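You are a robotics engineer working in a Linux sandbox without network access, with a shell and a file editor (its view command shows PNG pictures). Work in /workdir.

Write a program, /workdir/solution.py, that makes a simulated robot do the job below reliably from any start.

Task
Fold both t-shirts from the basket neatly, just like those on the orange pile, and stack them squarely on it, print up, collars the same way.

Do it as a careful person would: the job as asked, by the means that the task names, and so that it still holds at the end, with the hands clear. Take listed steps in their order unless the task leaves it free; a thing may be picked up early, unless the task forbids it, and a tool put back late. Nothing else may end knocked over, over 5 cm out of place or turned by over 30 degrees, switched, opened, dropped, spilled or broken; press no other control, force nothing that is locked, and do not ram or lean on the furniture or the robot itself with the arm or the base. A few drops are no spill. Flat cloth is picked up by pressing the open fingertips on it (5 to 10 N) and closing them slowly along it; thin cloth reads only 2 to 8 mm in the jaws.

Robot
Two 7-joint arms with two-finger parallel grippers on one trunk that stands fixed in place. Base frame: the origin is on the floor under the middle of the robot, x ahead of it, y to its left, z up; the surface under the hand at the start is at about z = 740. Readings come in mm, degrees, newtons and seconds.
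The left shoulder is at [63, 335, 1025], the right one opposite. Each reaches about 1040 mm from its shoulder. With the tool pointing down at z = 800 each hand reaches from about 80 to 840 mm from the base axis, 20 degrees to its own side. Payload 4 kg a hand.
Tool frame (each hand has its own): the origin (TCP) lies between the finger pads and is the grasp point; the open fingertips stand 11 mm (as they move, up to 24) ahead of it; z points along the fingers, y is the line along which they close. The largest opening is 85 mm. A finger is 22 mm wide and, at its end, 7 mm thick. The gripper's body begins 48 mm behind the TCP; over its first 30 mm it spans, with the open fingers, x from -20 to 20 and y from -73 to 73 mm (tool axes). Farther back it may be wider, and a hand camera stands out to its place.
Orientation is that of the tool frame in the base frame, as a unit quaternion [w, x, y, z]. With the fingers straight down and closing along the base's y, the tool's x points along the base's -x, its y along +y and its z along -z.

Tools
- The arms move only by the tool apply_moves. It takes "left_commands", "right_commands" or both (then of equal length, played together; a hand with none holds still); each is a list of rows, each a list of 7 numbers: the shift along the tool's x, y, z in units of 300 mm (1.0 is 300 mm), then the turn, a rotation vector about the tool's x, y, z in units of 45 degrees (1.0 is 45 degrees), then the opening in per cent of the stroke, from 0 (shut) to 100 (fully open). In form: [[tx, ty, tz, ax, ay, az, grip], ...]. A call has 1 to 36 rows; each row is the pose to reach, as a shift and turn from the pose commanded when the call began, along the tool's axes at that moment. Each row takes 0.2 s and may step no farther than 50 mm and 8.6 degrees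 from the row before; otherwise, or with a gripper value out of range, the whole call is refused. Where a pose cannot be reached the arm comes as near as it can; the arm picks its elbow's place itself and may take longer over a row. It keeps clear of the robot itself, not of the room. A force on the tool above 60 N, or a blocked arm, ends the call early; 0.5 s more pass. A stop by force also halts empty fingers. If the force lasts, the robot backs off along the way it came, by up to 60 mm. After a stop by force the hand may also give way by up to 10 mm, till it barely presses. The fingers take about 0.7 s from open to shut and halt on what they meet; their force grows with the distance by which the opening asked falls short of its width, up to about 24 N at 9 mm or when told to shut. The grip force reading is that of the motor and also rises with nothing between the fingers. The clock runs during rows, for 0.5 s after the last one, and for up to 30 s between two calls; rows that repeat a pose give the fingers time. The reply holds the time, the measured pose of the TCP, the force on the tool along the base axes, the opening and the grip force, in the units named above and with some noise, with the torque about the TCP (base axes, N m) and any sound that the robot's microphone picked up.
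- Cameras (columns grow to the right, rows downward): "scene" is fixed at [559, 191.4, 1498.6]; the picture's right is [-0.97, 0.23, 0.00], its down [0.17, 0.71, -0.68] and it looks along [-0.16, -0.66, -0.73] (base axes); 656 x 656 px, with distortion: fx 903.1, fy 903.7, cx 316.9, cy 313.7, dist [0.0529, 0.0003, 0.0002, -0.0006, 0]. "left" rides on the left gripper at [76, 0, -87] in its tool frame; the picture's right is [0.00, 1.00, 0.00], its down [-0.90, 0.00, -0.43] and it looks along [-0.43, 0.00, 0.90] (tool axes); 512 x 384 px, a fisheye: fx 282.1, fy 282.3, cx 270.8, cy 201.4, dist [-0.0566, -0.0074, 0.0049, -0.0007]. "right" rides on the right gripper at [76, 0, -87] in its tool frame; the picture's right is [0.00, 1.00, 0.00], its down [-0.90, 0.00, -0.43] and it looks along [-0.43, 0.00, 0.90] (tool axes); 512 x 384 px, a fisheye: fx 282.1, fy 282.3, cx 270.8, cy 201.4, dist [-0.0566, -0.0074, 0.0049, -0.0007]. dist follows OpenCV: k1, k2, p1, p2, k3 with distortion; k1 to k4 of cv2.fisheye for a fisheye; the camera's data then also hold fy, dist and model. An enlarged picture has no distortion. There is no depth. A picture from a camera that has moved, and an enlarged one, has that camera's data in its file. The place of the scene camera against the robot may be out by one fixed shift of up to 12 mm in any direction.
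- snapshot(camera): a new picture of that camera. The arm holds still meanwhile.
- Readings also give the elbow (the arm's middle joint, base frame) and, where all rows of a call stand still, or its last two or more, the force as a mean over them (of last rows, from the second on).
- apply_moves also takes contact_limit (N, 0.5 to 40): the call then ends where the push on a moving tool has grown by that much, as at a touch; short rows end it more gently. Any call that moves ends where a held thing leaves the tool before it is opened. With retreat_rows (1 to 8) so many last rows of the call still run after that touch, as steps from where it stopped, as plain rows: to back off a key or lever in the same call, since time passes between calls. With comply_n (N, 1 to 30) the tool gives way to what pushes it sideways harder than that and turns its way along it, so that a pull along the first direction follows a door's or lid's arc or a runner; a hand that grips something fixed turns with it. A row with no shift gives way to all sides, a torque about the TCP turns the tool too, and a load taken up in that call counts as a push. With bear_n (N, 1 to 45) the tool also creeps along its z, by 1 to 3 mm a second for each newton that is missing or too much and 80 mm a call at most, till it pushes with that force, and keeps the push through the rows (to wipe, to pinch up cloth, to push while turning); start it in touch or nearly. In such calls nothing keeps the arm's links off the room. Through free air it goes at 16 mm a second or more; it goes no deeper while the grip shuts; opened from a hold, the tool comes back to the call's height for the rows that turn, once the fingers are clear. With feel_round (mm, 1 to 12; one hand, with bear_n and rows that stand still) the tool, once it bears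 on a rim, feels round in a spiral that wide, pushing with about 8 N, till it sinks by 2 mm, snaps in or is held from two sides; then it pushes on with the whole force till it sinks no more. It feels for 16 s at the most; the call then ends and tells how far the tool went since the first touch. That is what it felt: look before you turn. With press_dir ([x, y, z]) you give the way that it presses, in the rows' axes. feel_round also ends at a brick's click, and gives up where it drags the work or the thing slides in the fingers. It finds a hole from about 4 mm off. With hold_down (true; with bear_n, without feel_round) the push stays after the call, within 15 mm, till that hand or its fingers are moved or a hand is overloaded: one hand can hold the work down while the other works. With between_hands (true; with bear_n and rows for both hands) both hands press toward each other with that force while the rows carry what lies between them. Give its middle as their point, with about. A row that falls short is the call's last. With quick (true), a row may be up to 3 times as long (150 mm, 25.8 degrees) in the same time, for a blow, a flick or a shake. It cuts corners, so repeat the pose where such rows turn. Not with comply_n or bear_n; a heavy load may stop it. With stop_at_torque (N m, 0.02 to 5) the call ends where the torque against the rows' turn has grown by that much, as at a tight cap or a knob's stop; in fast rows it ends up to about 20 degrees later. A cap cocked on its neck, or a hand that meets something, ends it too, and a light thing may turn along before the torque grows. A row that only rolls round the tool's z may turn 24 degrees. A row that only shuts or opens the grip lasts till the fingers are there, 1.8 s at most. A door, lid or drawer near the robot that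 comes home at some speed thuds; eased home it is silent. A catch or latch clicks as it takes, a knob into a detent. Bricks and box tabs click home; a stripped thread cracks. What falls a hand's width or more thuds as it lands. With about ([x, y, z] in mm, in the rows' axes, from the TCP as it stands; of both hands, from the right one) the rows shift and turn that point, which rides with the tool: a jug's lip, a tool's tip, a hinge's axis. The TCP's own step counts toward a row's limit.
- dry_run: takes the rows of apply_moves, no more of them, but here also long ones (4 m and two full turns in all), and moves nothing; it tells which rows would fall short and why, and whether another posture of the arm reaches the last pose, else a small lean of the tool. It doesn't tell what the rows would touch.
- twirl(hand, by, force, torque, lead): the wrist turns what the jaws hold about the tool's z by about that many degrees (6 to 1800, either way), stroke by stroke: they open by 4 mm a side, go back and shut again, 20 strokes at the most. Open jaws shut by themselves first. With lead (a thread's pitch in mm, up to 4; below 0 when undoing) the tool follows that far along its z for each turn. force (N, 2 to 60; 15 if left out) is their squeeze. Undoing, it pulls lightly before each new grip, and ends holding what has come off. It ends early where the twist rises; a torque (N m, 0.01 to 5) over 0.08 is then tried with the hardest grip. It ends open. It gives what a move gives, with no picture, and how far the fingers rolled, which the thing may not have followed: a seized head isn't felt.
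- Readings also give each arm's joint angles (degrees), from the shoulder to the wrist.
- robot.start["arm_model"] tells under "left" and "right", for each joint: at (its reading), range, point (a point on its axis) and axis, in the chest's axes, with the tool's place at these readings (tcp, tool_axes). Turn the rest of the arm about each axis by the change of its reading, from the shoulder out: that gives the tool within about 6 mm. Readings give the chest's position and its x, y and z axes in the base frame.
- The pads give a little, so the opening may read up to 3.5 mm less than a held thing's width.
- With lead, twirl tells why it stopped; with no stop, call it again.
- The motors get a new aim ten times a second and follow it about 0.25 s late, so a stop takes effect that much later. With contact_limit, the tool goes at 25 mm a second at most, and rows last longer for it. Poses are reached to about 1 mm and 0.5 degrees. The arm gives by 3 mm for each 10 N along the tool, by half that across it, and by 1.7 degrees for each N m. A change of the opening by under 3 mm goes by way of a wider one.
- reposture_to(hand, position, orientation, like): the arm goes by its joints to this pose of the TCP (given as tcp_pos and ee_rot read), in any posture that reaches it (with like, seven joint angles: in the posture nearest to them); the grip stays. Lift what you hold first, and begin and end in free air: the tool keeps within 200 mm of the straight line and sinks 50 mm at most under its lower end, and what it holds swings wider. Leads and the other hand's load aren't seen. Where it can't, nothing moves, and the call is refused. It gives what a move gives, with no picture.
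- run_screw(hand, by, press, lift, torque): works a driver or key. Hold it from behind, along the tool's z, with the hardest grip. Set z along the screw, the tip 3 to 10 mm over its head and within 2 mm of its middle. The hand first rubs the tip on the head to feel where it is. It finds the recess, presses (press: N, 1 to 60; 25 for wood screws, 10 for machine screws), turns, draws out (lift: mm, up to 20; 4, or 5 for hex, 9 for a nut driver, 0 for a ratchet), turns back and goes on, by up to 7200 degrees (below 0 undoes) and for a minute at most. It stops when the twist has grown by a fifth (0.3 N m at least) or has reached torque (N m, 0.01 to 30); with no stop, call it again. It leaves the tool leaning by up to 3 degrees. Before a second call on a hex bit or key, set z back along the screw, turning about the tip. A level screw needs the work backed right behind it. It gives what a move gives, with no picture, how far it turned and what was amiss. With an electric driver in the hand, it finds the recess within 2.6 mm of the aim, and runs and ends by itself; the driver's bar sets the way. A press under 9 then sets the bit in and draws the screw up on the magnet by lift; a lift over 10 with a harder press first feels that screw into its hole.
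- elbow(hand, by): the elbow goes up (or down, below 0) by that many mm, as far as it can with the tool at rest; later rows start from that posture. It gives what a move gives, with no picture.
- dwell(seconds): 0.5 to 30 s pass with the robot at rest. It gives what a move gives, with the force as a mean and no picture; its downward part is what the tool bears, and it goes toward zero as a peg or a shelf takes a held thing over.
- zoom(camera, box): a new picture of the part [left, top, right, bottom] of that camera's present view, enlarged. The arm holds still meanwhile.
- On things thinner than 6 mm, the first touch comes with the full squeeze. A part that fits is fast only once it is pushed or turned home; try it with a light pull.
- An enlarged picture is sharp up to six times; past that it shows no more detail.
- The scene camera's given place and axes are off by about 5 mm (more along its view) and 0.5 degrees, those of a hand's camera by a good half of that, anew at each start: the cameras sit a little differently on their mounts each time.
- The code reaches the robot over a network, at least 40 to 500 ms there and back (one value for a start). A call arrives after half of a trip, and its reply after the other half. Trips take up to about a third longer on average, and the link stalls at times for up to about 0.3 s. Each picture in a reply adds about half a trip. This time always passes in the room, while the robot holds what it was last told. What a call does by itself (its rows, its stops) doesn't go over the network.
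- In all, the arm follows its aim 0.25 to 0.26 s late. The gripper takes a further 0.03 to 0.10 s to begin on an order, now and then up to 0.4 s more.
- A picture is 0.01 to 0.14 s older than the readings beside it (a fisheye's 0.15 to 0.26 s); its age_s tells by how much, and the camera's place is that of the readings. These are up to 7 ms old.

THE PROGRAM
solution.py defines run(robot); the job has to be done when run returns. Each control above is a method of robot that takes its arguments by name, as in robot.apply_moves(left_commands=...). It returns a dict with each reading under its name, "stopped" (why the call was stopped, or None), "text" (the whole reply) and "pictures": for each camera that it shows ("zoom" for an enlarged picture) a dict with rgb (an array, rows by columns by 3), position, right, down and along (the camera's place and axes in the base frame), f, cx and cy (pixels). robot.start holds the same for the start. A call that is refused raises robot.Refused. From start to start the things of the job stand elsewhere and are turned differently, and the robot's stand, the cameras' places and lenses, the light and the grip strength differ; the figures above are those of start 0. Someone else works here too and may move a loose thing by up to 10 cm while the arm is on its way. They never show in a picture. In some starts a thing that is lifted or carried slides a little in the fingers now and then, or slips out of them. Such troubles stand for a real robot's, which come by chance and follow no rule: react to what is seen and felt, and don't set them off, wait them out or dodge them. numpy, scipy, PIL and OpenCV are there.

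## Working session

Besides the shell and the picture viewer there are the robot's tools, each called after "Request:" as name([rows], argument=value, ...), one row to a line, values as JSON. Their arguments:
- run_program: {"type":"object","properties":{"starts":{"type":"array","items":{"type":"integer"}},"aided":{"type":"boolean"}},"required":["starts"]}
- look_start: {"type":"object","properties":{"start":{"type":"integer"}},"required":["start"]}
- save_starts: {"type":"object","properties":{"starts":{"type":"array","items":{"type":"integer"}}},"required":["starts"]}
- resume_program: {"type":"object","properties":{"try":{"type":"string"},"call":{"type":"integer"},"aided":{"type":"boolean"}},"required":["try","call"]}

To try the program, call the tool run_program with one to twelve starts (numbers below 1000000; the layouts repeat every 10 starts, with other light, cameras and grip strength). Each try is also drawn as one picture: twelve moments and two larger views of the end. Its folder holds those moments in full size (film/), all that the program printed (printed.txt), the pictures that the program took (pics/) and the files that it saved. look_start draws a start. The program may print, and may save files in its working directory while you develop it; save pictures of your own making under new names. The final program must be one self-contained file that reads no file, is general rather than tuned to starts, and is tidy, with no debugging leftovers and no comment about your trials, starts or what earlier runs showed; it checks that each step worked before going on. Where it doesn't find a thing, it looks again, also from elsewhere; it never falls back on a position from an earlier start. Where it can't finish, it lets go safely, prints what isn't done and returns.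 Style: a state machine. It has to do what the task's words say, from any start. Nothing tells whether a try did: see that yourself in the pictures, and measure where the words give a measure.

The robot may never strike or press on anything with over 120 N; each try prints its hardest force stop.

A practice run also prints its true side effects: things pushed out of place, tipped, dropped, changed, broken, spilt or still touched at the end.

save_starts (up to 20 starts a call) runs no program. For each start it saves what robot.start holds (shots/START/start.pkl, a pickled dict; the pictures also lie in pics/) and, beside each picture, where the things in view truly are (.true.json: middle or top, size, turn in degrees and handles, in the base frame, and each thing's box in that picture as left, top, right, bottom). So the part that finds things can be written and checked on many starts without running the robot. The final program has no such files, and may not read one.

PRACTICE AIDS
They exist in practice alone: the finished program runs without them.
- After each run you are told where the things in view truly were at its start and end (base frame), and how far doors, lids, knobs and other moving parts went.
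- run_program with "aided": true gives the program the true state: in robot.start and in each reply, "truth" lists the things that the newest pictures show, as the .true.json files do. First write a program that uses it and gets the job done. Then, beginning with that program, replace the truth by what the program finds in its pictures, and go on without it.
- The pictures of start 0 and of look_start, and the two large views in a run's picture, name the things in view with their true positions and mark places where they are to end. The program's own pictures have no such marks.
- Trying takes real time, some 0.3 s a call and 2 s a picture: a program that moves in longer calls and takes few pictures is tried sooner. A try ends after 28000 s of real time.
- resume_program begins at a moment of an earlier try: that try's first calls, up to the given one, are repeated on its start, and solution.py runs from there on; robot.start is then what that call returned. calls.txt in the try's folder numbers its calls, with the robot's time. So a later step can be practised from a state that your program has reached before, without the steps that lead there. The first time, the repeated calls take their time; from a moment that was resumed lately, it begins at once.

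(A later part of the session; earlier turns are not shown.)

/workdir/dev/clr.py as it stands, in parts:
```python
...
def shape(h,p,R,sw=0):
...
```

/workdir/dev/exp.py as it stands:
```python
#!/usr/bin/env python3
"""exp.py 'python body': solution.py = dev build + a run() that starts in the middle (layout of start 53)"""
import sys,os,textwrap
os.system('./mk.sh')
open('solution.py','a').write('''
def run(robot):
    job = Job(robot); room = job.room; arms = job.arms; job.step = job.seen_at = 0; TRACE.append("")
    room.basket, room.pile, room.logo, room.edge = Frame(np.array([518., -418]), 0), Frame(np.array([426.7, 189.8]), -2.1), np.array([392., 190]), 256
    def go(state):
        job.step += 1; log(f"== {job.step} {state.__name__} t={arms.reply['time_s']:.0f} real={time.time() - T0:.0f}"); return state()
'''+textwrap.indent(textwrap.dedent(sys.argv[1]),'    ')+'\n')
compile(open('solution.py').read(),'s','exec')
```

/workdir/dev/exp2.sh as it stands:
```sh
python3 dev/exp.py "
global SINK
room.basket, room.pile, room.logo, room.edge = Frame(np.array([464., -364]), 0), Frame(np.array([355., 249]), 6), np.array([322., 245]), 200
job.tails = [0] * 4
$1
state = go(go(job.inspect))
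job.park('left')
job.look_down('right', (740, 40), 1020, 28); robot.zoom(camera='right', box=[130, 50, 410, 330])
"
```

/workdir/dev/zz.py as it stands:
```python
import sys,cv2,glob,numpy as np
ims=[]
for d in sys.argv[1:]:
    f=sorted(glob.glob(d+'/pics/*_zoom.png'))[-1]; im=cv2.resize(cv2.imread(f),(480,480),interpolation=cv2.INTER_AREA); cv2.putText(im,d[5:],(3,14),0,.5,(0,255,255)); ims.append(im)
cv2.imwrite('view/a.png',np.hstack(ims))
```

View /workdir/view/a.png

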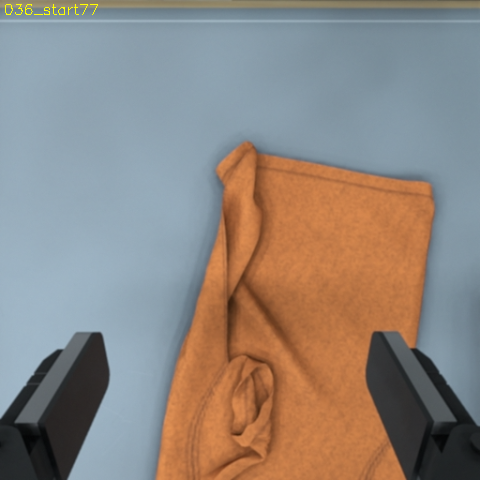

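```bash
cd /workdir && grep -n "release(" src/*.py; cat src/c_job.py
```

```text
src/a_motion.py:409:    def release(self, ways, width, brush=0.0):
src/c_job.py:129:        self.arms.release(ways, width, brush)
src/c_job.py:570:            arms.release({hand: unit(arms.aim[hand][3] + 90) for hand in holding}, 30)
# ---------------------------------------------------------------- the job

SHIRTS = 2
MOST_STEPS = 220
LONG_ENOUGH = 400.0             # a shirt drawn out this long has two corners for its ends
ALL_LAYERS = 3.8                # the least opening of jaws that hold all layers of a folded shirt
NEAT = 16.0                     # how far a folded shirt may stick out past the outline of those on the pile
NEAREST = 230.0                 # the least x to which the hands draw a shirt
MOST_CROSSING = 24.0            # how far the line between the hands may be turned past straight ahead
LOOSE, ONE_SIDE, STRIP, BUNDLE, LIFTED, PLACED = range(6)       # how far the work on a shirt has come


def nearest_yaw(yaw, wanted):
    return yaw + wrap(wanted - yaw, 180)


def swing_round(grips, frame, hang, z):
    """Poses that lift two grips to z and bring them side by side to `hang`, across and along in a frame."""
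    span = grips["left"].spot - grips["right"].spot
    middle = grips["right"].spot + span / 2
    first, last = (wrap(angle - 90) + 90 for angle in (heading(span), heading(frame.way(hang[0], 0))))
    paths = {hand: [] for hand in grips}
    for height, way, share in ((0.2, 0.0, 0.0), (0.5, 0.2, 0.5), (1.0, 0.6, 0.9), (1.0, 1.0, 1.0)):
        centre = middle + way * (frame.world([0, hang[1]]) - middle)
        half = unit(first + share * (last - first)) * ((1 - way) * length(span) / 2 + way * hang[0])
        for hand, grip in grips.items():
            yaw = grip.shut()[3]
            turn = nearest_yaw(yaw + last - first, hang[2]) - yaw
            paths[hand].append(pose(centre + SIDE[hand] * half, TABLE + height * (z - TABLE), yaw + share * turn))
    return paths


class Job:
    """A state machine: each state is a method that returns the next one."""

    def __init__(self, robot):
        self.robot = robot
        self.room = Room()
        self.arms = Arms(robot, self.room)
        self.stacked = 0
        self.stage = LOOSE
        self.last = None        # the last step that pinched the shirt
        self.held = []          # where the hands last had the shirt, or missed it
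        self.tails = []         # the edge that hung lowest each time it was laid out
        self.misses = 0         # pinches in a row that got no cloth
        self.vain_looks = 0     # looks in a row that showed nothing to do
        self.retakes = 0        # attempts to stack this shirt that were given up
        self.choices = iter(())
        self.sighting = self.shirt = self.hold = None

    def run(self):
        state = self.survey
        for self.step in range(MOST_STEPS):  #D
            log(f"== {self.step} {state.__name__} t={self.arms.reply['time_s']:.0f} real={time.time() - T0:.0f}")  #D
            if dev_stop(self, state): return  #D
            try: state = state()  #D
            except OutOfReach: TRACE[-1] = f"({TRACE[-1]})"; state = next(self.choices, self.look_again)  #D
            except (Setback, self.robot.Refused) as trouble: log("SETBACK", trouble); TRACE.append(f"!{trouble}"); state = self.recover  #D
            if state is None: return  #D
        for steps_left in range(MOST_STEPS, 0, -1):
            try:
                state = state() if steps_left > 3 else self.finish()
            except OutOfReach:
                state = next(self.choices, self.look_again)
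            except (Setback, self.robot.Refused) as trouble:
                print(f"The step {state.__name__} did not work ({trouble}); letting go to look again.")
                state = self.recover
            if state is None:
                return

    # ------------------------------------------------------------ helpers

    def look_down(self, hand, xy, z=1090.0, lean=15.0):
        """Takes a picture with the hand's camera over a point."""
        goal = pose(np.array(xy) - [45, 0], z + 50 * self.vain_looks, 0, (lean, 0), OPEN)
        self.arms.travel({hand: ease({hand: [goal]}, self.room)[0][hand][0]})
        return self.picture(hand)

    def picture(self, hand):
        return dev_truth(self.robot.snapshot(camera=hand))["pictures"][hand]  #D
        return self.robot.snapshot(camera=hand)["pictures"][hand]

    def glance(self, frame, edge, z, limit):
        """Finds an edge near its expected place, past the cloth that both hands hold. Gives its frame, or None."""
        view = View([self.picture(hand) for hand in HANDS], z)
        for region in view.cloths():
            sighting = Sighting(view, region, ~view.seen)
            found = sighting.refine(frame, edge)
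            log("  glance", sighting.share(found, edge, 11), frame.local(found.world(edge[:, :2].mean(0))) - edge[:, :2].mean(0), found.angle - frame.angle); sketch(f"g{self.step:02d}.png", sighting, None, found.world(edge[::2, :2]), "glance")  #D
            shift = (found.world(edge[:, :2]) - frame.world(edge[:, :2])).mean(0)
            if sighting.share(found, edge, 11) > 0.6 and length(shift) < limit:
                return found
        return None

    def park(self, *hands):
        places = {"left": 430.0, "right": max(-380.0, self.room.wall() + 200)}
        self.arms.travel({hand: pose((430, places[hand]), 1050, 0, (10, 0), OPEN) for hand in hands})

    def take(self, step, plans):
        """Pinches by the first of the plans, unless a later one is much easier for the arms.

        A plan is the grips, the paths that follow and a note. Gives the eased paths and that note.
        """
        tried = []
        for rank, (grips, paths, note) in zip(range(8), plans):
            paths, worst = fit_paths({hand: [grip.opened(), *paths[hand]] for hand, grip in grips.items()}, self.room)
            hardness = worst + max(0, *(length(path[0, 4:6]) - 34 for path in paths.values())) / 6
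            log("  plan", round(hardness, 1), round(worst, 1), note, {h: (g.spot.round(), round(g.out), paths[h][0, 3:6].round()) for h, g in grips.items()})  #D
            if hardness < 3:
                tried.append((hardness + 0.3 * rank, grips, paths, note))
            if hardness < 1:
                break
        if not tried:
            raise OutOfReach()
        _, grips, paths, note = min(tried, key=itemgetter(0))
        if self.sighting: sketch(f"s{self.seen_at:02d}.png", self.sighting, self.shirt, [g.spot for g in grips.values()], f"{self.step} {TRACE[-1]}")  #D
        self.held, self.misses = [grip.spot for grip in grips.values()], self.misses + 1
        self.park(*(hand for hand in HANDS if hand not in grips))
        self.arms.pinch(grips, paths)
        self.last, self.misses, self.vain_looks = step, 0, 0
        return {hand: path[1:] for hand, path in paths.items()}, note

    def carry(self, paths, part=slice(None), **options):
        self.arms.follow({hand: path[part] for hand, path in paths.items()}, **options)
        self.arms.check_hold(paths)

    def let_go(self, ways, width=40.0, brush=0.0):
        self.held = [self.arms.aim[hand][:2] for hand in ways]
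        self.arms.release(ways, width, brush)
        return self.inspect

    def edge_grip(self, hand, edge, way, width=36.0, floor=TABLE):
        """A grip just inside an edge that faces `way`, deeper after a miss.

        It is turned as far as it takes to keep the fingers clear, and level where the hand must lean to reach.
        """
        width += 10 * min(self.misses, 2)
        middle = edge - (width / 2 - 6) * unit(way)
        reach = middle - SHOULDER[hand][:2]
        lean = unit(heading(reach)) * max(0, length(reach) - 695) / 5.5

        def cost(turn):
            knuckles = middle + np.outer([-1, 1], unit(way + turn)) * (width / 2 + 15)
            clear = min(self.room.gap(np.c_[knuckles, [TABLE + 40] * 2]).min(), 32)
            return abs(turn) / 6 - clear + 2 * max(0, abs(lean @ unit(way + turn)) - 6)

        out = way + min(range(-90, 91, 5), key=cost)
        return Grip(middle - width / 2 * unit(out), out, width, floor)

    def tip_grip(self, hand, region, tip, floor=TABLE):
        return self.edge_grip(hand, tip, region.pointing(tip), 38, floor)

    def drag_plan(self, hand, grip, centre, height, angles):
        """Hangs the shirt from one grip and lays it down the lane, toward the robot."""
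        needs = [(0, -25, 30, 6), (60, 20, 25, 10), (-60, 20, 25, 10), (110, 150, 20, 25), (-110, 150, 20, 25),
                 (130, 330, 20, 25), (-130, 330, 20, 25), (0, 500, 80, 20)]
        handles = [("right", (0, 0)), ("left", (0, 470)), (hand, (0, 0)), (hand, (0, 490))]
        frame = self.room.places(needs, handles, angles)[0][1]
        first, top = grip.shut(90), TABLE + height
        yaw = nearest_yaw(first[3], frame.angle + 90)
        over = (grip.spot + centre) / 2
        path = [first, pose(over, TABLE + 300, first[3]), pose(centre, top, first[3]),
                pose(frame.world([0, 440]), top - 15, yaw), pose(frame.world([0, 510]), TABLE + 490, yaw),
                pose(frame.world([0, 470]), TABLE + 400, yaw), pose(frame.world([0, 80]), TABLE + 50, yaw),
                pose(frame.origin, TABLE + 18, yaw, frame.way(0, 15))]
        return {hand: grip}, {hand: path}, frame

    # ------------------------------------------------------------ states that look

    def survey(self):
        """Finds the basket, the pile and the table's edge."""
        arms, room = self.arms, self.room
        arms.follow({"left": [np.r_[420, 250, 1080, arms.aim["left"][3:6], OPEN]],
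                     "right": [np.r_[max(arms.aim["right"][0], 380), -300, 1080, arms.aim["right"][3:6], OPEN]]})
        for shift in np.array([(0, 0), (-100, -80), (80, 100)]):
            arms.travel({"left": pose(shift + (460, 270), 1180, 0, (18, 0), OPEN),
                         "right": pose(shift + (500, -120), 1190, 0, (20, 0), OPEN)})
            lane = [self.picture("right")]
            room.see_basket(lane)
            if room.basket is not None and room.see_pile([self.picture("left")]):
                room.see_edge(lane)
                return self.inspect
        print("The basket or the pile was not found.")
        return None

    def look_again(self):
        """Nothing was found that can be done: looks once more, from higher up."""
        self.vain_looks += 1
        return self.survey if self.vain_looks < 3 else self.finish

    def inspect(self):
        """Looks over the table and picks the step that suits the shirt as it lies."""
        room = self.room
        if self.arms.aim["right"][1] > room.lane() + 40:
            self.park("right")
        room.see_pile([self.look_down("left", room.pile.origin + [20, 0])])
        pictures = [self.look_down("right", (room.edge + x, room.lane()), lean=lean) for x, lean in ((150, 14), (430, 22))]
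        room.see_basket(pictures)
        view = View([*pictures, self.look_down("left", (room.edge + 430, room.lane() + 310), lean=22)], TABLE + 6)
        unknown, free = room.hidden(view), ~room.hidden(view, 45) & (room.clearance(MAP) > 20)
        cloths = [region for region in view.cloths(~unknown) if (region.mask & free).any()]
        if not cloths:
            self.sighting = None  #D
            self.choices = iter([self.check_pile if self.stage >= LIFTED else self.fetch])
        else:
            self.sighting = Sighting(view, cloths[0], unknown)
            sketch(f"s{self.step:02d}.png", self.sighting, None, [], f"{self.step}"); self.seen_at = self.step  #D
            self.choices = itertools.chain(self.foldings(), self.unfoldings())
        return next(self.choices)

    def foldings(self):
        """The step that follows the folds begun, if the shirt has the shape that they should give it."""
        sighting = self.sighting
        if self.misses > 2:
            return
        if self.stage >= BUNDLE and 26000 < sighting.region.area < 52000:
            yield self.stack
        if self.stage >= STRIP:
            frame, size = fit_box(sighting.outline, self.shirt.angle)
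            straight = np.mean(np.abs(box_distance(frame.local(sighting.outline), size)) < 10)
            log("  strip", frame, size, straight)  #D
            if straight > 0.8 and abs(size[0] - 2 * CREASE) < 22 and abs(size[1] - SHIRT_LENGTH) < 30:
                self.shirt = Frame(frame.world([0, -size[1] / 2]), frame.angle)
                yield self.fold_in_half
        if self.stage >= ONE_SIDE:
            self.shirt = sighting.refine(self.shirt, ONE_SIDE_FOLDED)
            log("  one side", self.shirt, sighting.share(self.shirt, ONE_SIDE_FOLDED, 11))  #D
            if sighting.share(self.shirt, ONE_SIDE_FOLDED, 11) > 0.75:
                yield self.fold_second_side

    def unfoldings(self):
        """The steps that make use of the edges that lie in the open, the best first."""
        sighting, share = self.sighting, self.sighting.share
        self.stage = LOOSE
        if self.misses > 2:
            yield self.draw_out
        hem = sighting.hem()
        tops = [(sighting.match(edge), edge) for edge in (np.vstack([SHOULDERS, sleeve]) for sleeve in SLEEVES)]
        top, top_edge = max(tops, key=lambda entry: share(*entry))
        self.shirt = max((sighting.refine(frame, FLAT) for frame in (hem, top) if frame), key=lambda frame: share(frame, FLAT))
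        body = share(self.shirt, BODY)
        sleeves = min(share(self.shirt, sleeve, 14) for sleeve in SLEEVES)  #D
        log("  hem", hem, "top", top, share(top, top_edge), "body", body, "sleeves", sleeves, "long", length(np.diff(sighting.ends(), axis=0)))  #D
        if body > 0.88 - 0.02 * min(len(self.tails), 6) and abs(wrap(self.shirt.angle - 180)) < 45:
            if not sighting.shows_print(self.shirt.world([0, 260]), 90):
                yield self.fold_first_side

        holds = []
        if hem and not (self.last == self.spread and self.tails[-1] == SHIRT_LENGTH):
            holds.append(sighting.hold_by_hem(hem))
        if share(top, top_edge) > 0.775 or body > 0.75:
            holds.append(sighting.hold_by_shoulders(self.shirt if body > 0.75 else top))
        holds = [hold for hold in holds if all(sighting.region(spot - 15 * unit(way)) < 0 for spot, way in hold.places)]
        log("  holds", holds)  #D
        for self.hold in holds:
            yield self.spread
        if self.last != self.turn_aside:
            for self.hold in reversed(holds):
                yield self.turn_aside
        if self.last != self.stretch and length(np.subtract(*sighting.ends())) > LONG_ENOUGH:
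            yield self.stretch
        yield self.draw_out

    # ------------------------------------------------------------ states that unfold

    def fetch(self):
        """Takes a shirt out of the basket by a part that sticks out."""
        room = self.room
        pictures = [self.look_down("right", room.basket.world([-70, along])) for along in (110, -110)]
< truncated lines 273-337 >
... in HANDS})

    def spread(self):
        """Hangs the shirt from an open edge and lays it flat, print down and collar toward the robot."""
        hold, tail = self.hold, self.hold.tail
        corners = hold.places[::-1] if hold.print_up else hold.places
        grips = {hand: self.edge_grip(hand, *corner, 33) for hand, corner in zip(HANDS, corners)}
        span = grips["left"].spot - grips["right"].spot
        log("  span", heading(span), length(span))  #D
        if abs(wrap(heading(span) - 90)) > 90 + MOST_CROSSING:
            raise OutOfReach()
        half = min(length(span) / 2 + 6, 160 if tail == 0 else 139)
        drop, way = abs(hold.along - tail), np.sign(hold.along - tail)

        def plan(frame):
            paths = swing_round(grips, frame, (half, tail + way * 40, frame.angle + 90), TABLE + drop + 80)
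            for hand, path in paths.items():
                side, yaw = SIDE[hand], path[-1][3]
                for gone, z, slant in ((-30, drop + 35, 0), (10, drop - 25, 0), (drop - 50, 50, 15), (drop, 17, 25)):
                    path.append(pose(frame.world([side * half, tail + way * gone]), TABLE + z,
                                     yaw - side * way * slant, frame.way(-side * 10, -way * slant)))
            return grips, paths, frame

        needs = [(side * across, along, clear, slack) for side in (1, -1) for across, along, clear, slack in
                 ((160, 0, 20, 8), (185, 45, 25, 8), (160, 150, 15, 8), (197, 244, 8, 12), (240, 324, 10, 14),
                  (178, 350, 34, 4), (205, 390, 20, 12), (110, 405, 15, 12), (55, SHIRT_LENGTH, 25, 8))]
        handles = [(hand, (side * across, along)) for hand, side in SIDE.items()
                   for across, along in ((130, 36), (172, 350), (-172, 330), (-130, 130))]
        places = self.room.places(needs, handles, range(165, 201, 5))
        places.sort(key=lambda place: place[0] + ((place[1].angle - 180) / 20)**2)
        paths, frame = self.take(self.spread, (plan(frame) for _, frame in places[:3]))
        self.tails.append(tail)
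        self.carry(paths, slice(5))
        self.carry(paths, slice(5, None))
        return self.let_go({hand: frame.way(0, way) for hand in HANDS})

    # ------------------------------------------------------------ states that fold

    def fold_first_side(self):
        self.stage = ONE_SIDE
        return self.fold_side("left", 10)

    def fold_second_side(self):
        self.stage = STRIP
        self.shirt = self.sighting.refine(self.shirt, BODY[BODY[:, 0] < CREASE - 15])
        return self.fold_side("right", 26)

    def fold_side(self, own, sleeve_slack):
        """Folds one side over the back, one hand on its sleeve and one on its hem corner.

        Each hand stops short of its mirror image by the slack that the round fold takes up.
        """
        frame, region, side = self.shirt, self.sighting.region, SIDE[own]
        normal, outward, down = frame.way(*SLEEVE_NORMAL * [side, 1]), frame.way(side, 0), frame.way(0, -1)
        top, to_cuff = frame.world(SLEEVE_TOP * [side, 1]), unit(heading(normal) - side * 90)
        spare = (region.edge_near(top - 18 * normal + 35 * to_cuff, to_cuff, 35) - top) @ to_cuff - 24
        sleeves = [region.edge_near(top + (spare - back) * to_cuff, normal, 24) for back in (0, 15, 30)]
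        hem = frame.local(region.edge_near(frame.world([side * 125, 0]), down))[1]
        corner = region.edge_near(frame.world([side * HALF_WIDTH, hem + 42]), outward)

        def plan(hands, sleeve):
            grips, paths = {hands[0]: self.edge_grip(hands[0], sleeve, heading(normal)),
                            hands[1]: self.edge_grip(hands[1], corner, heading(frame.way(side, 0.25)), 38)}, {}
            for hand, slack, lean in zip(hands, (sleeve_slack, 18), (35, 25)):
                first = grips[hand].shut(12)
                across, along = frame.local(first[:2])
                turn = wrap(2 * (frame.angle - grips[hand].out) - side * 90) - side * 90
                goal = frame.world([side * (2 * CREASE + slack) - across, along])
                last = pose(goal, TABLE + 20, first[3] + turn, lean * unit(grips[hand].out + turn))
                paths[hand] = arc(first, last, 0.8 * (side * across - CREASE) - 6)
            return grips, paths, {hand: unit(2 * frame.angle - grip.out) for hand, grip in grips.items()}

        paths, ways = self.take(self.fold_side, (plan(hands, sleeve) for hands in ((own, OTHER[own]), (OTHER[own], own))
                                                 for sleeve in sleeves))
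        self.carry(paths)
        return self.let_go(ways)

    def fold_in_half(self):
        """Draws the strip within easy reach and lays its collar end on its hem, which turns the print up."""
        strip, region, room = self.shirt, self.sighting.region, self.room
        tips = strip.local(region.outline)[:, 1].max()

        def corner_grip(side):
            """A grip on a corner of the collar end, farther in after a miss or close by the pile."""
            flank = region.edge_near(strip.world([side * CREASE, tips - 45]), strip.way(side, 0))
            for inset in range(0, 21, 4):
                end = region.edge_near(flank + strip.way(-side * (12 + inset + 4 * self.misses), 30), strip.way(0, 1))
                bite, out = 30 + 8 * self.misses, strip.angle - side * (15 - inset)
                if room.from_pile(end + 10 * unit(out)) > 23:
                    break
            return Grip(end - bite * unit(out), out, bite + 10, lean=15 * unit(out + side * 90), dip=4)

        grips = {hand: corner_grip(side) for hand, side in SIDE.items()}
        spots = {hand: strip.local(grip.spot) + [2 * SIDE[hand], 0] for hand, grip in grips.items()}
        middle = (spots["left"] + spots["right"]) * [0, 0.5]

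        def towed(drag, veer):
            """The cost of a drag and the frame that it ends in: the strip swings into line like a trailer."""
            angle = strip.angle + veer * (1 - np.exp(-drag / 265))
            frame = Frame(strip.world(middle) + drag * unit(strip.angle + veer) - middle[1] * unit(angle), angle)
            far = [length(frame.world([side * 165, 20]) - SHOULDER[hand][:2]) - 650 for hand, side in SIDE.items()]
            near = max(room.edge + 30 - frame.world([0, tips / 2])[0], NEAREST - frame.world(middle)[0])
            flanks = frame.world(list(itertools.product((125, -125), (20, 210, 330, 430))))
            tight = -np.minimum(room.from_basket(flanks), room.from_pile(flanks))
            return np.maximum([*far, *2 * tight, 4 * near], 0).sum() / 10 + drag / 100 + abs(veer) / 15, frame

        def landing(hand, frame):
            return frame.world(spots[hand] * [1, -1] + [0, tips - 3])

        def plan(frame):
            paths = {}
            for hand, grip in grips.items():
                first, side = grip.shut(25) + pose(strip.way(0, 6), 0, 0), SIDE[hand]
                yaw = first[3] + frame.angle - strip.angle
                drawn = pose(frame.world(spots[hand]), TABLE + 30, yaw, frame.way(-side * 15, 20))
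                last = pose(landing(hand, frame), TABLE + 24, yaw, frame.way(-side * 15, 38))
                paths[hand] = [first, drawn, *arc(drawn, last, 110, 8)]
            return grips, paths, frame

        tows = [min((towed(drag, veer) for veer in range(-24, 25, 6)), key=itemgetter(0)) for drag in range(15, 256, 30)]
        paths, frame = self.take(self.fold_in_half, (plan(frame) for _, frame in sorted(tows, key=itemgetter(0))))
        self.stage = BUNDLE
        self.carry(paths, slice(7))
        hem = (self.glance(frame, HEM_END, TABLE + 6, 70) or frame).origin
        found = Frame(hem, heading(frame.world(middle) - hem))
        for hand, path in paths.items():
            path[7:, :2] += np.outer((0.7, 1, 1), landing(hand, found) - path[-1, :2])
        self.carry(ease({hand: path[6:] for hand, path in paths.items()}, room, "fixed")[0], slice(1, None))
        return self.let_go({hand: found.way(0, -1) for hand in HANDS}, 50, brush=22)

    # ------------------------------------------------------------ states that stack

    def stack(self):
        """Hangs the folded shirt from its open end and lays it on the pile, fold first."""
        room = self.room
        self.park("right")
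        if not room.see_pile([self.look_down("left", room.pile.origin + [20, 0])]):
            return self.look_again
        view = View([self.look_down("left", self.sighting.region.centre + [20, 0], 1060)], TABLE + 14)
        cloths = view.cloths(~room.hidden(view))
        found = cloths and find_folded(view, cloths[0])
        log("  bundle", found, found and box_distance(found[0].local(cloths[0].outline), FOLDED_SIZE).max())  #D
        if not found or box_distance(found[0].local(cloths[0].outline), FOLDED_SIZE).max() > NEAT:
            return next(self.choices)
        bundle, size, _ = found
        hang, carried = size[1] - 48, room.pile_top + size[1] + 15
        source = Frame(bundle.world([0, -size[1] / 2]), bundle.angle)
        target = Frame(room.pile.world([0, 10 - size[1] / 2]), room.pile.angle)

        def lay(frame, top):
            return [(frame, 15, carried, 0), (frame, 15, top + hang + 10, 0), (frame, 32, top + hang - 15, 0),
                    (frame, 0.62 * hang, top + 0.62 * hang, 10), (frame, hang - 15, top + 50, 20), (frame, hang, top + 20, 30)]

        def level_grip(hand):
            """Level jaws get under all layers: where the hand must lean to reach, they are turned toward the corner."""
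            for toe in range(0, 33, 4):
                out = source.angle + SIDE[hand] * toe
                grip = Grip(source.world([SIDE[hand] * (toe / 5 - 51), hang]), out, 60 + toe / 5, push=8,
                            lean=(20 + toe / 4) * unit(out - SIDE[hand] * 90), dip=5)
                if arm_shape(hand, grip.opened())[1] < REACH:
                    break
            return grip

        def poses(steps):
            return {hand: [pose(frame.world([source.local(grip.spot)[0] - 4 * SIDE[hand], along]), z,
                                grip.shut()[3] + frame.angle - source.angle, frame.way(SIDE[hand] * 15, -back))
                           for frame, along, z, back in steps] for hand, grip in grips.items()}

        grips = {hand: level_grip(hand) for hand in HANDS}
        lift = [(source, hang - 20, TABLE + 80, 0), (source, hang - 90, TABLE + 160, 0), (source, 20, carried, 0)]
        paths, _ = self.take(self.stack, [(grips, poses(lift + lay(target, room.pile_top)), target)])
        if min(map(self.arms.opening, HANDS)) < ALL_LAYERS and self.retakes < 2:
            self.retakes += 1
            return self.let_go({hand: source.way(0, 1) for hand in HANDS}, 60)
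        self.stage = LIFTED
        self.carry(paths, slice(3))
        self.carry(paths, slice(3, 4))
        pile = Frame(room.pile.world([0, FOLDED_SIZE[1] / 2 - SHIRT_LENGTH]), room.pile.angle)
        if self.glance(pile, COLLAR_END, room.pile_top, 35) is None and self.retakes < 2:
            self.retakes += 1
            back = poses(lay(source, TABLE))
            for hand, path in back.items():
                for step_pose in path:
                    step_pose[3] = paths[hand][0, 3]
            self.carry(ease(back, room)[0], step=30)
            return self.let_go({hand: source.way(0, 1) for hand in HANDS}, 60)
        self.carry(paths, slice(4, None), step=30)
        self.stage = PLACED
        self.let_go({hand: target.way(0, 1) for hand in HANDS}, 60)
        return self.check_pile

    def check_pile(self):
        """Counts the shirt as stacked if it was laid down, not dropped, and lies square on the pile."""
        room = self.room
        self.park("right")
        self.look_down("left", room.pile.origin + [20, 0]); self.robot.zoom(camera="left", box=[150, 30, 390, 270])  #D
        if self.stage < PLACED or not room.see_pile_grown([self.look_down("left", room.pile.origin + [20, 0])]):
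            self.retakes += 1
            return self.take_off if self.retakes < 8 else self.finish
        self.stacked, self.stage, self.retakes = self.stacked + 1, LOOSE, 0
        room.pile_top += FOLDED_HEIGHT
        return self.inspect if self.stacked < SHIRTS else self.finish

    def take_off(self):
        """Draws a badly laid shirt off the pile, reaching no deeper than it takes to get hold of it."""
        pile = self.room.pile
        self.sighting = None  #D
        grip = Grip(pile.world([0, -30]), pile.angle, 60, self.room.pile_top + max(3, 19 - 8 * self.misses), push=0)
        return self.drag(self.take_off, [self.drag_plan("left", grip, pile.origin, 540, (10, 20, 30))])

    # ------------------------------------------------------------ states that let go

    def recover(self):
        self.finish()
        return self.survey if self.room.edge is None else self.inspect

    def finish(self):
        """Lays down what the hands still hold, over the free lane, and takes them clear."""
        arms, room = self.arms, self.room
        if room.edge is None:
            return
        holding = [hand for hand in HANDS if arms.holds(hand)]
        empty = [hand for hand in HANDS if hand not in holding]
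        for hand in empty:
            here = arms.aim[hand]
            raised = np.r_[here[:2], max(here[2], HOVER), here[3:6]]
            with contextlib.suppress(Setback):
                arms.follow({hand: [np.r_[raised, opening] for opening in (max(here[6], 20), OPEN)]})
        if holding and min(arms.aim[hand][2] for hand in holding) > TABLE + 100:
            shift = np.array([room.edge + 280, room.lane()]) - np.mean([arms.aim[hand][:2] for hand in holding], axis=0)
            paths = {hand: [pose(here[:2] + shift, z, here[3]) for z in (here[2], TABLE + 60)]
                     for hand, here in arms.aim.items() if hand in holding}
            with contextlib.suppress(Setback):
                self.park(*empty)
                arms.follow(ease(paths, room)[0])
        if holding:
            arms.release({hand: unit(arms.aim[hand][3] + 90) for hand in holding}, 30)
        self.park("right", "left")


def run(robot):
    job = Job(robot)
    job.run()
    print(" ".join(TRACE), f"t={job.arms.reply['time_s']:.0f} real={time.time() - T0:.0f}")  #D
    if job.stacked < SHIRTS:
        print(f"Not done: {SHIRTS - job.stacked} of {SHIRTS} shirts are not folded and stacked.")
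TRACE = []  #D
def dev_truth(r):  #D
    for t in r.get("truth", []):  #D
        if "shirt" in t["name"]: print(r.get("time_s"), t, file=open("truth.txt", "a"))  #D
    return r  #D
def dev_stop(job, state):  #D
    if state != job.inspect: TRACE.append(state.__name__.replace("fold_", "").replace("_side", "") + ("SH"[job.hold.tail > 0] + "^" * int(job.hold.print_up) if state in (job.spread, job.turn_aside) else ""))  #D
    return state not in (job.inspect, job.recover, job.check_pile, job.finish) and (time.time() - T0 > LIMIT or __import__("os").path.exists("/workdir/STOP"))  #D
LIMIT = 5400  #D
```

```bash
cd /workdir && ls runs/036_start77 runs/036_start77/film runs/036_start77/pics; cat runs/036_start77/printed.txt | tail -20; tail -15 runs/036_start77/calls.txt; sed -n 330,425p src/a_motion.py
```

```text
runs/036_start77:
calls.txt
film
film.png
log.txt
pics
printed.txt
s01.png
solution.py
truth.txt

runs/036_start77/film:
00_0s.png
01_27s.png
02_47s.png
03_68s.png
04_88s.png
05_107s.png
06_128s.png
07_158s.png
08_193s.png
09_229s.png
10_272s.png
11_317s.png

runs/036_start77/pics:
133_left.json
133_left.png
135_left.json
135_left.png
138_right.json
138_right.png
140_right.json
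140_right.png
142_left.json
142_left.png
157_right.json
157_right.png
158_zoom.json
158_zoom.png
111 284.2 s snapshot
112 290.2 s reposture_to
113 293.0 s reposture_to
114 294.2 s apply_moves
115 297.1 s apply_moves
116 298.3 s apply_moves
117 299.3 s apply_moves
118 300.3 s apply_moves
119 302.7 s apply_moves
120 307.1 s apply_moves
121 309.9 s apply_moves
122 313.9 s reposture_to
123 316.5 s reposture_to
124 316.5 s snapshot
125 316.6 s zoom
    def play(self, paths, options):
        commands = {}
        for hand, path in paths.items():
            begin, axes = tool_axes(self.aim[hand])[0], tool_axes(path)
            shifts = (path[:, :3] - TIP * axes[:, :, 2] - self.aim[hand][:3] + TIP * begin[:, 2]) @ begin
            turns = Rotation.from_matrix(begin.T @ axes).as_rotvec(degrees=True)
            commands[hand + "_commands"] = np.c_[shifts / 300, turns / 45, np.clip(path[:, 6] / 0.85, 0, 100)].tolist()
        t, t0, elb = time.time(), self.reply["time_s"], {h: self.elbow_track(h, np.repeat(p, 2, 0))[-1] for h, p in paths.items()}  #D
        self.reply = self.robot.apply_moves(**commands, **options)
        cut_short = self.reply["stopped"] or "short by" in self.reply["text"]
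        note = ""  #D
        for hand, path in paths.items():
            goal, force = path[-1], self.force(hand)
            reached = self.measured(hand, goal[3], goal[6])
            note += f" | {hand[0]} {reached[:6]} err {reached[:3] - goal[:3]} o {self.opening(hand)} F {force} E {np.round(self.reply[hand + '_elbow'])} d{self.reply[hand + '_elbow'][1] - elb[hand][1]:.0f}"  #D
            pressing = length(force) > 3
            if pressing:
                fingers = tool_axes(reached)[0, :, 2]
                reached[:3] -= 0.15 * (force + fingers * (force @ fingers))
            last_step = goal - (path[-2] if len(path) > 1 else self.aim[hand])
            settled = length(last_step[:3]) < 15 and length(wrap(last_step[3:6])) < 2 and not pressing
            self.aim[hand] = goal + (1.0 if cut_short else 0.6 * settled) * (reached - goal)
        log(f"  {self.reply['time_s']:.1f}: {len(path)} rows {self.reply['time_s'] - t0:.1f}s/{time.time() - t:.0f}", self.reply["stopped"] or "", note, *[l for l in self.reply["text"].split("\n") if not l.startswith(("left_", "right_", "chest", "time_s")) and "allow a turn" not in l])  #D
        if cut_short and "contact_limit" not in options:
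            if max(length(self.aim[hand][:3] - path[-1, :3]) for hand, path in paths.items()) > 8:
                raise Setback("a move fell short")

    def travel(self, goals):
        """Takes empty hands through free air, each with its elbow on top."""
        for hand in 2 * sorted(goals, key=lambda hand: length(goals[hand][:3] - SHOULDER[hand])):
            goal = goals[hand]
            if length(goal[:3] - self.aim[hand][:3]) + length(wrap(goal[3:6] - self.aim[hand][3:6])) < 4:
                continue
            axes = tool_axes(goal)[0]
            x, y, z, w = Rotation.from_matrix(axes).as_quat().tolist()
            t, t0 = time.time(), self.reply["time_s"]  #D
            try:
                self.reply = self.robot.reposture_to(hand=hand, position=(goal[:3] - TIP * axes[:, 2]).tolist(),
                                                     orientation=[w, x, y, z], like=arm_shape(hand, goal)[2][0].tolist())
            except self.robot.Refused as refusal:  #D
                log("  refused", hand, goal, refusal)  #D
                continue  #D
            except self.robot.Refused:
                continue
            reached = self.measured(hand, goal[3], self.aim[hand][6])
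            log(f"  {self.reply['time_s']:.1f}: travel {self.reply['time_s'] - t0:.1f}s/{time.time() - t:.0f}", hand, goal, arm_shape(hand, goal)[2][0].round(), self.reply[hand + "_joint angles"], self.reply["stopped"] or "")  #D
            self.aim[hand] = reached if self.reply["stopped"] else np.r_[goal[:6], reached[6]]
            if self.reply["stopped"]:
                raise Setback("an arm was stopped on its way")
        refused = {hand: [goal] for hand, goal in goals.items() if length(goal[:3] - self.aim[hand][:3]) > 4}
        if refused:
            self.follow(refused)

    def pinch(self, grips, paths):
        """Presses the open fingertips down, closes them slowly and checks that each has cloth."""
        def stances(share, heights):
            return {hand: [grip.stance(paths[hand][0], part * grip.width, floor[hand] + z) for part, z in zip(share, heights)]
                    for hand, grip in grips.items()}

        floor = {hand: grip.floor for hand, grip in grips.items()}
        self.travel({hand: path[0] for hand, path in stances([1], [HOVER - TABLE]).items()})
        self.follow(stances([1] * 3, [120, 90, 66]))
        above = stances([1], [8])
        self.follow(above, contact_limit=15)
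        if any(self.aim[hand][2] > above[hand][0][2] + 12 for hand in grips):
            raise Setback("something is in the way of the fingers")
        for heights in ([4, 0, 0], [0, 0], [0, 0]):
            self.follow(stances([1] * 3, heights), step=8)
            pushes = {hand: self.force(hand)[2] for hand in grips}
            floor = {hand: floor[hand] + 0.3 * (pushes[hand] - grip.push) for hand, grip in grips.items()}
            if all(pushes[hand] > grip.push - 2.5 for hand, grip in grips.items()):
                break
        self.follow(stances([*np.linspace(1, 0, 7), 0, 0], [0] * 7 + [3, 10]))
        self.check_hold(grips)

    def check_hold(self, hands):
        if not all(self.holds(hand) for hand in hands):
            raise Setback("a hand has no cloth")

    def release(self, ways, width, brush=0.0):
        """Opens the finger on the side `way` of each hand, so that the cloth falls flat.

        With `brush`, the other finger then strokes its edge over, while the first is kept above the cloth.
        """
        paths = {}
        for hand, way in ways.items():
            here, axes = self.aim[hand], tool_axes(self.aim[hand])[0]
            aside = axes[:, 1] * np.sign(axes[:2, 1] @ way)
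            rise = UP * max(0, -aside[2] * width - SINK)
            steps = [(0, 0, 0, 0), (0.2, 0, 0, 0), (0.55, 0, 0, 0), (1, 0, 0, 0), (1, 3, 0.5, 0), (1, 6, 1, 0),
                     (1, 20, 1, 20), (1, 20, 1, 60), (1, 20, 1, 99)]
            moves = np.array([np.r_[aside * width / 2 + rise, 0, 0, 0, width], np.r_[-axes[:, 2], 0, 0, 0, 0],
                              pose(brush * way, 0, 0), pose((0, 0), 1, 0)])
            paths[hand] = here + steps @ moves
            paths[hand][-1][6] = OPEN
        self.follow({hand: path[1:] for hand, path in ease(paths, self.room, "fixed")[0].items()})
```

```bash
cd /workdir && cat runs/036_start77/log.txt | cut -c1-420 | tail -22; cat runs/036_start77/truth.txt | tail -2 | cut -c1-900; grep -n "CREASE =\|HALF_WIDTH =\|HALF_WIDTH," src/b_vision.py | head -4; sh dev/exp2.sh "Job.let_go.__defaults__ = (40.0, 22.0)"
```

```text
== 1 inspect t=271 real=1303
  272.0: travel 0.9s/1 left [ 330.  249. 1090.    0.   15.    0.   85.] [ 24. -16.  -0. 109.   6.  73. -25.] [24.7, -15.6, 0.9, 109.0, 6.5, 73.0, -24.8] 
  279.0: travel 7.0s/9 right [ 305.   -32.5 1090.     0.    14.     0.    85. ] [ 61.   4.   0.  92.  13.  78. -63.] [58.7, 3.8, -2.2, 91.8, 12.4, 77.9, -62.8] 
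  281.1: travel 2.1s/4 right [ 585.   -32.5 1090.     0.    22.     0.    85. ] [ 37.  26.   0.  65.  14.  72. -39.] [36.8, 26.0, 0.9, 64.7, 12.8, 71.8, -38.2] 
  basket 3.11 Frame(([ 462., -362.]), angle=0)
  284.1: travel 3.0s/5 left [ 585.   278.5 1090.     0.    22.     0.    85. ] [ 7. 13.  0. 84.  3. 61. -8.] [6.9, 12.5, -0.3, 84.2, 3.1, 61.4, -8.3] 
  hem Frame(([844. , -26.5]), angle=170) top Frame(([833.6, -32.7]), angle=166.53) 0.74 body 0.93 sleeves 0.25 long [499.9]
== 2 fold_first_side t=284 real=1330
  plan 0.5 0.1 {'left': ([-0.9, -0.3]), 'right': ([-0.7, -0.7])} {'left': (([545., 203.]), 139, ([409.,   1.,  -1.])), 'right': (([839., 105.]), 113, ([383.,  34.,  14.]))}
  290.2: travel 6.1s/9 left [531.7 215.2 874.4 408.7   1.1  -1.   36. ] [ 13.  31.   0.  93.  -1.  54. -61.] [13.2, 31.2, 0.5, 93.1, -1.4, 54.4, -60.6] 
  293.0: travel 2.8s/6 right [832.4 122.5 879.5 383.4  33.6  13.5  38. ] [ 33.  67.   0.  29.   9.  48. -13.] [32.2, 67.7, -1.7, 28.9, 10.5, 48.1, -13.6] 
  294.2: 3 rows 1.2s/2   | l [532.5 216.  805.3 408.7   1.1  -1.1] err [ 0.8  0.9 -0.1] o 36.7 F [-0.6 -0.7  0.2] E [ 310.  278. 1359.] d1 | r [832.  121.7 811.3 383.3  33.9  13.5] err [-0.3 -0.8  0.8] o 38.3 F [0.3 0.3 0.1] E [ 399. -120. 1166.] d2
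  297.1: 2 rows 2.9s/18   | l [532.7 216.  748.1 408.7   1.1  -1.1] err [1.  0.9 0.7] o 36.7 F [ 0.9  0.4 -0.6] E [ 343.  270. 1334.] d1 | r [832.8 121.5 751.5 383.3  33.7  13.6] err [ 0.4 -1.  -1. ] o 38.4 F [-0.1  0.2 -0.6] E [ 404. -114. 1129.] d1
  298.3: 3 rows 1.2s/16   | l [532.6 215.2 742.3 408.6   1.2  -1.1] err [0.9 0.1 2.9] o 36.7 F [-0.3  0.7  3.2] E [ 345.  270. 1332.] d3 | r [833.2 122.  747.3 383.3  33.7  13.6] err [ 0.8 -0.4  2.8] o 38.4 F [-0.9 -0.6  3.5] E [ 410. -114. 1133.] d-0
  299.3: 2 rows 1.0s/13   | l [532.6 215.2 741.8 408.6   1.5  -1.2] err [1.  0.  3.9] o 36.9 F [0.2 1.3 4.9] E [ 345.  270. 1332.] d3 | r [833.5 122.3 747.2 383.3  33.9  13.7] err [ 1.1 -0.1  4.1] o 38.4 F [ 1.1 -0.2  3.8] E [ 410. -114. 1133.] d-0
  300.3: 2 rows 1.0s/10   | l [533.6 214.4 741.3 408.7   1.7  -1.2] err [ 1.9 -0.8  4.3] o 37.2 F [-0.1  0.9  6.2] E [ 346.  269. 1329.] d3 | r [833.7 122.3 747.2 383.3  33.9  13.8] err [ 1.3 -0.2  5.4] o 38.4 F [-0.8  0.2  4.9] E [ 410. -114. 1133.] d-1
  302.7: 9 rows 2.4s/16   | l [545.7 202.6 747.  408.7   1.3  -1.2] err [ 0.6 -0.7 -0.2] o 7.5 F [ 0.5 -0.7  0.5] E [ 347.  260. 1324.] d-1 | r [838.5 105.3 750.4 383.3  33.6  13.2] err [-0.6  0.6 -1.5] o 3.6 F [-1.1  0.2 -0.1] E [ 409. -122. 1137.] d4
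  307.1: 18 rows 4.4s/23   | l [514.1  39.8 759.2 290.2  32.8  12. ] err [-0.3  0.4 -0.8] o 6.2 F [ 1.5 -1.3 -0.4] E [ 225.   69. 1310.] d1 | r [825.5  32.2 761.6 315.7  26.3  22.1] err [-0.1 -0.5  1.6] o 3.6 F [-1.9  0.7  0.9] E [ 431. -209. 1186.] d-3
  309.9: 8 rows 2.8s/10   | l [488.2  28.8 879.6 290.3  32.6  12.2] err [-0.  -1.1  0.7] o 85.6 F [-0.1 -0.5  0.1] E [ 187.  146. 1380.] d2 | r [804.7  11.1 880.7 315.2  26.3  22. ] err [-0.9 -2.4  1.9] o 85.2 F [ 0.2  0.7 -0.1] E [ 391. -224. 1264.] d1
  313.9: travel 4.0s/2 left [ 430.  430. 1050.    0.   10.    0.   85.] [-18.   3.   0. 100.  -3.  68.  19.] [-13.7, 2.6, 4.6, 99.5, -3.6, 68.4, 19.5] 
  316.5: travel 2.6s/1 right [ 695.   40. 1020.    0.   28.    0.   85.] [ 38.  44.   0.  49.  18.  66. -42.] [38.0, 43.8, 0.7, 48.8, 17.9, 65.7, -41.7] 
None {'name': 'folded orange t-shirt', 'centre': [354.0, 250.0, 771.0], 'size': [189.0, 229.0, 21.0], 'yaw': -84.0, 'tilt': 0, 'foot_top_z': [761.0, 782.0]}
None {'name': 'folded orange t-shirt', 'centre': [366.0, 259.0, 750.0], 'size': [189.0, 229.0, 21.0], 'yaw': -87.0, 'tilt': 0, 'foot_top_z': [738.0, 762.0]}
157:SHIRT_LENGTH, HALF_WIDTH = 430.0, 160.0
158:CREASE = 84.0                   # from the shirt's middle to each long fold
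159:RIGHT_HALF = np.array([(HALF_WIDTH, 0), (HALF_WIDTH, 254), (197, 244), (240, 324), (140, 384), (55, SHIRT_LENGTH), (25, 420)])
```

Request:
resume_program(try="034_start77", call=103, aided=true)

```text
start 77: the program ran to its end; ended at 317 s after 22 calls; force stops 0; side effects: none; picture: runs/037_start77/film.png
truly, at the start (base frame, mm): orange t-shirt middle [576.0, -352.0, 770.0], its own corners (two of the hem, then the upper outer ends) [[559.0, -344.0, 745.0], [593.0, -403.0, 745.0], [615.0, -439.0, 749.0], [510.0, -279.0, 745.0]], the middle of its top edge [577.0, -467.0, 745.0], 24% lying open; orange t-shirt middle [337.0, -360.0, 766.0], its own corners (two of the hem, then the upper outer ends) [[389.0, -353.0, 749.0], [370.0, -362.0, 746.0], [300.0, -303.0, 745.0], [422.0, -438.0, 745.0]], the middle of its top edge [289.0, -405.0, 746.0], 23% lying open; shirt basket middle [462.0, -368.0, 765.0], turned -90.0 degrees; folded orange t-shirt middle [354.0, 250.0, 771.0], turned -84.0 degrees; folded orange t-shirt middle [366.0, 259.0, 750.0], turned -87.0 degrees
truly, at the end (base frame, mm): orange t-shirt middle [576.0, -352.0, 770.0], its own corners (two of the hem, then the upper outer ends) [[559.0, -344.0, 745.0], [593.0, -403.0, 745.0], [615.0, -439.0, 749.0], [510.0, -279.0, 745.0]], the middle of its top edge [577.0, -467.0, 745.0], 24% lying open; orange t-shirt middle [626.0, -12.0, 747.0], its own corners (two of the hem, then the upper outer ends) [[860.0, 31.0, 755.0], [813.0, -169.0, 742.0], [497.0, -124.0, 741.0], [547.0, 30.0, 763.0]], the middle of its top edge [436.0, 56.0, 742.0], 71% lying open; folded orange t-shirt middle [354.0, 250.0, 771.0], turned -84.0 degrees; folded orange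 t-shirt middle [366.0, 259.0, 750.0], turned -87.0 degrees
```

```bash
cd /workdir && python3 - <<'E'
import cv2,numpy as np,glob
ims=[]
for d in ['runs/036_start77','runs/037_start77']:
    f=sorted(glob.glob(d+'/pics/*_zoom.png'))[-1]; ims.append(cv2.resize(cv2.imread(f),(480,480),interpolation=cv2.INTER_AREA))
s=cv2.imread('runs/037_start77/s01.png'); ims.append(cv2.resize(s,(int(s.shape[1]*480/s.shape[0]),480)))
cv2.imwrite('view/a.png',np.hstack(ims))
E
```

```text
(no output)
```

View /workdir/view/a.png

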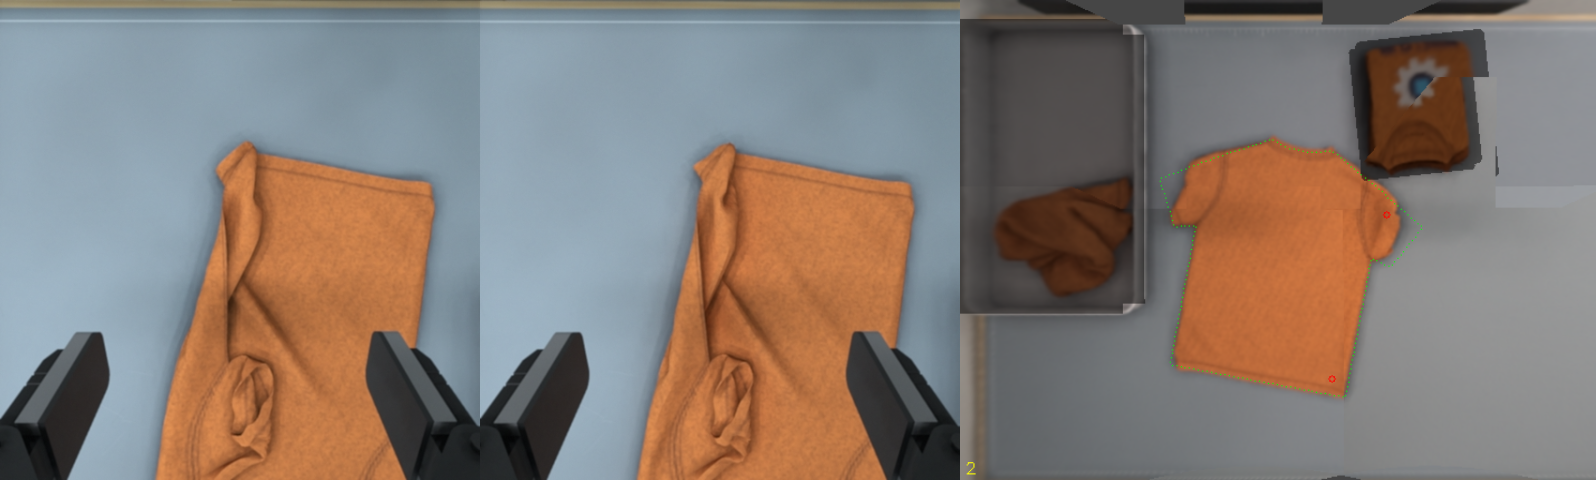

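```bash
cd /workdir && sh dev/exp2.sh "SINK=99" && sed -i 's/(sleeve_slack, 18), (35, 25)/(sleeve_slack, 3), (35, 25)/' solution.py && grep -c "(sleeve_slack, 3)" solution.py
```

```text
1
```

Request:
resume_program(try="034_start77", call=103, aided=true)

```text
start 77: the program ran to its end; ended at 317 s after 22 calls; force stops 0; side effects: none; picture: runs/038_start77/film.png
truly, at the start (base frame, mm): orange t-shirt middle [576.0, -352.0, 770.0], its own corners (two of the hem, then the upper outer ends) [[559.0, -344.0, 745.0], [593.0, -403.0, 745.0], [615.0, -439.0, 749.0], [510.0, -279.0, 745.0]], the middle of its top edge [577.0, -467.0, 745.0], 24% lying open; orange t-shirt middle [337.0, -360.0, 766.0], its own corners (two of the hem, then the upper outer ends) [[389.0, -353.0, 749.0], [370.0, -362.0, 746.0], [300.0, -303.0, 745.0], [422.0, -438.0, 745.0]], the middle of its top edge [289.0, -405.0, 746.0], 23% lying open; shirt basket middle [462.0, -368.0, 765.0], turned -90.0 degrees; folded orange t-shirt middle [354.0, 250.0, 771.0], turned -84.0 degrees; folded orange t-shirt middle [366.0, 259.0, 750.0], turned -87.0 degrees
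truly, at the end (base frame, mm): orange t-shirt middle [576.0, -352.0, 770.0], its own corners (two of the hem, then the upper outer ends) [[559.0, -344.0, 745.0], [593.0, -403.0, 745.0], [615.0, -439.0, 749.0], [510.0, -279.0, 745.0]], the middle of its top edge [577.0, -467.0, 745.0], 24% lying open; orange t-shirt middle [611.0, -19.0, 746.0], its own corners (two of the hem, then the upper outer ends) [[839.0, -5.0, 756.0], [805.0, -173.0, 742.0], [494.0, -125.0, 741.0], [519.0, 20.0, 767.0]], the middle of its top edge [423.0, 52.0, 742.0], 69% lying open; folded orange t-shirt middle [354.0, 250.0, 771.0], turned -84.0 degrees; folded orange t-shirt middle [366.0, 259.0, 750.0], turned -87.0 degrees
```

```bash
cd /workdir && sh dev/exp2.sh "SINK=8" && sed -i 's/(sleeve_slack, 18), (35, 25)/(sleeve_slack, 18), (35, 45)/; s/lean \* unit(grips\[hand\].out + turn))/lean * (outward if hand == hands[1] else unit(grips[hand].out + turn)))/' solution.py && grep -c "outward if hand" solution.py
```

```text
1
```

Request:
resume_program(try="034_start77", call=103, aided=true)

```text
start 77: the program ran to its end; ended at 317 s after 22 calls; force stops 0; side effects: none; picture: runs/039_start77/film.png
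truly, at the start (base frame, mm): orange t-shirt middle [576.0, -352.0, 770.0], its own corners (two of the hem, then the upper outer ends) [[559.0, -344.0, 745.0], [593.0, -403.0, 745.0], [615.0, -439.0, 749.0], [510.0, -279.0, 745.0]], the middle of its top edge [577.0, -467.0, 745.0], 24% lying open; orange t-shirt middle [337.0, -360.0, 766.0], its own corners (two of the hem, then the upper outer ends) [[389.0, -353.0, 749.0], [370.0, -362.0, 746.0], [300.0, -303.0, 745.0], [422.0, -438.0, 745.0]], the middle of its top edge [289.0, -405.0, 746.0], 23% lying open; shirt basket middle [462.0, -368.0, 765.0], turned -90.0 degrees; folded orange t-shirt middle [354.0, 250.0, 771.0], turned -84.0 degrees; folded orange t-shirt middle [366.0, 259.0, 750.0], turned -87.0 degrees
truly, at the end (base frame, mm): orange t-shirt middle [576.0, -352.0, 770.0], its own corners (two of the hem, then the upper outer ends) [[559.0, -344.0, 745.0], [593.0, -403.0, 745.0], [615.0, -439.0, 749.0], [510.0, -279.0, 745.0]], the middle of its top edge [577.0, -467.0, 745.0], 24% lying open; orange t-shirt middle [621.0, -17.0, 747.0], its own corners (two of the hem, then the upper outer ends) [[845.0, 50.0, 753.0], [812.0, -169.0, 742.0], [496.0, -124.0, 741.0], [531.0, 20.0, 761.0]], the middle of its top edge [438.0, 57.0, 742.0], 69% lying open; folded orange t-shirt middle [354.0, 250.0, 771.0], turned -84.0 degrees; folded orange t-shirt middle [366.0, 259.0, 750.0], turned -87.0 degrees
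```

```bash
cd /workdir && ls runs | tail -3 && python3 dev/zz.py $(ls -d runs/*_start77 | tail -3)
```

```text
037_start77
038_start77
039_start77
```

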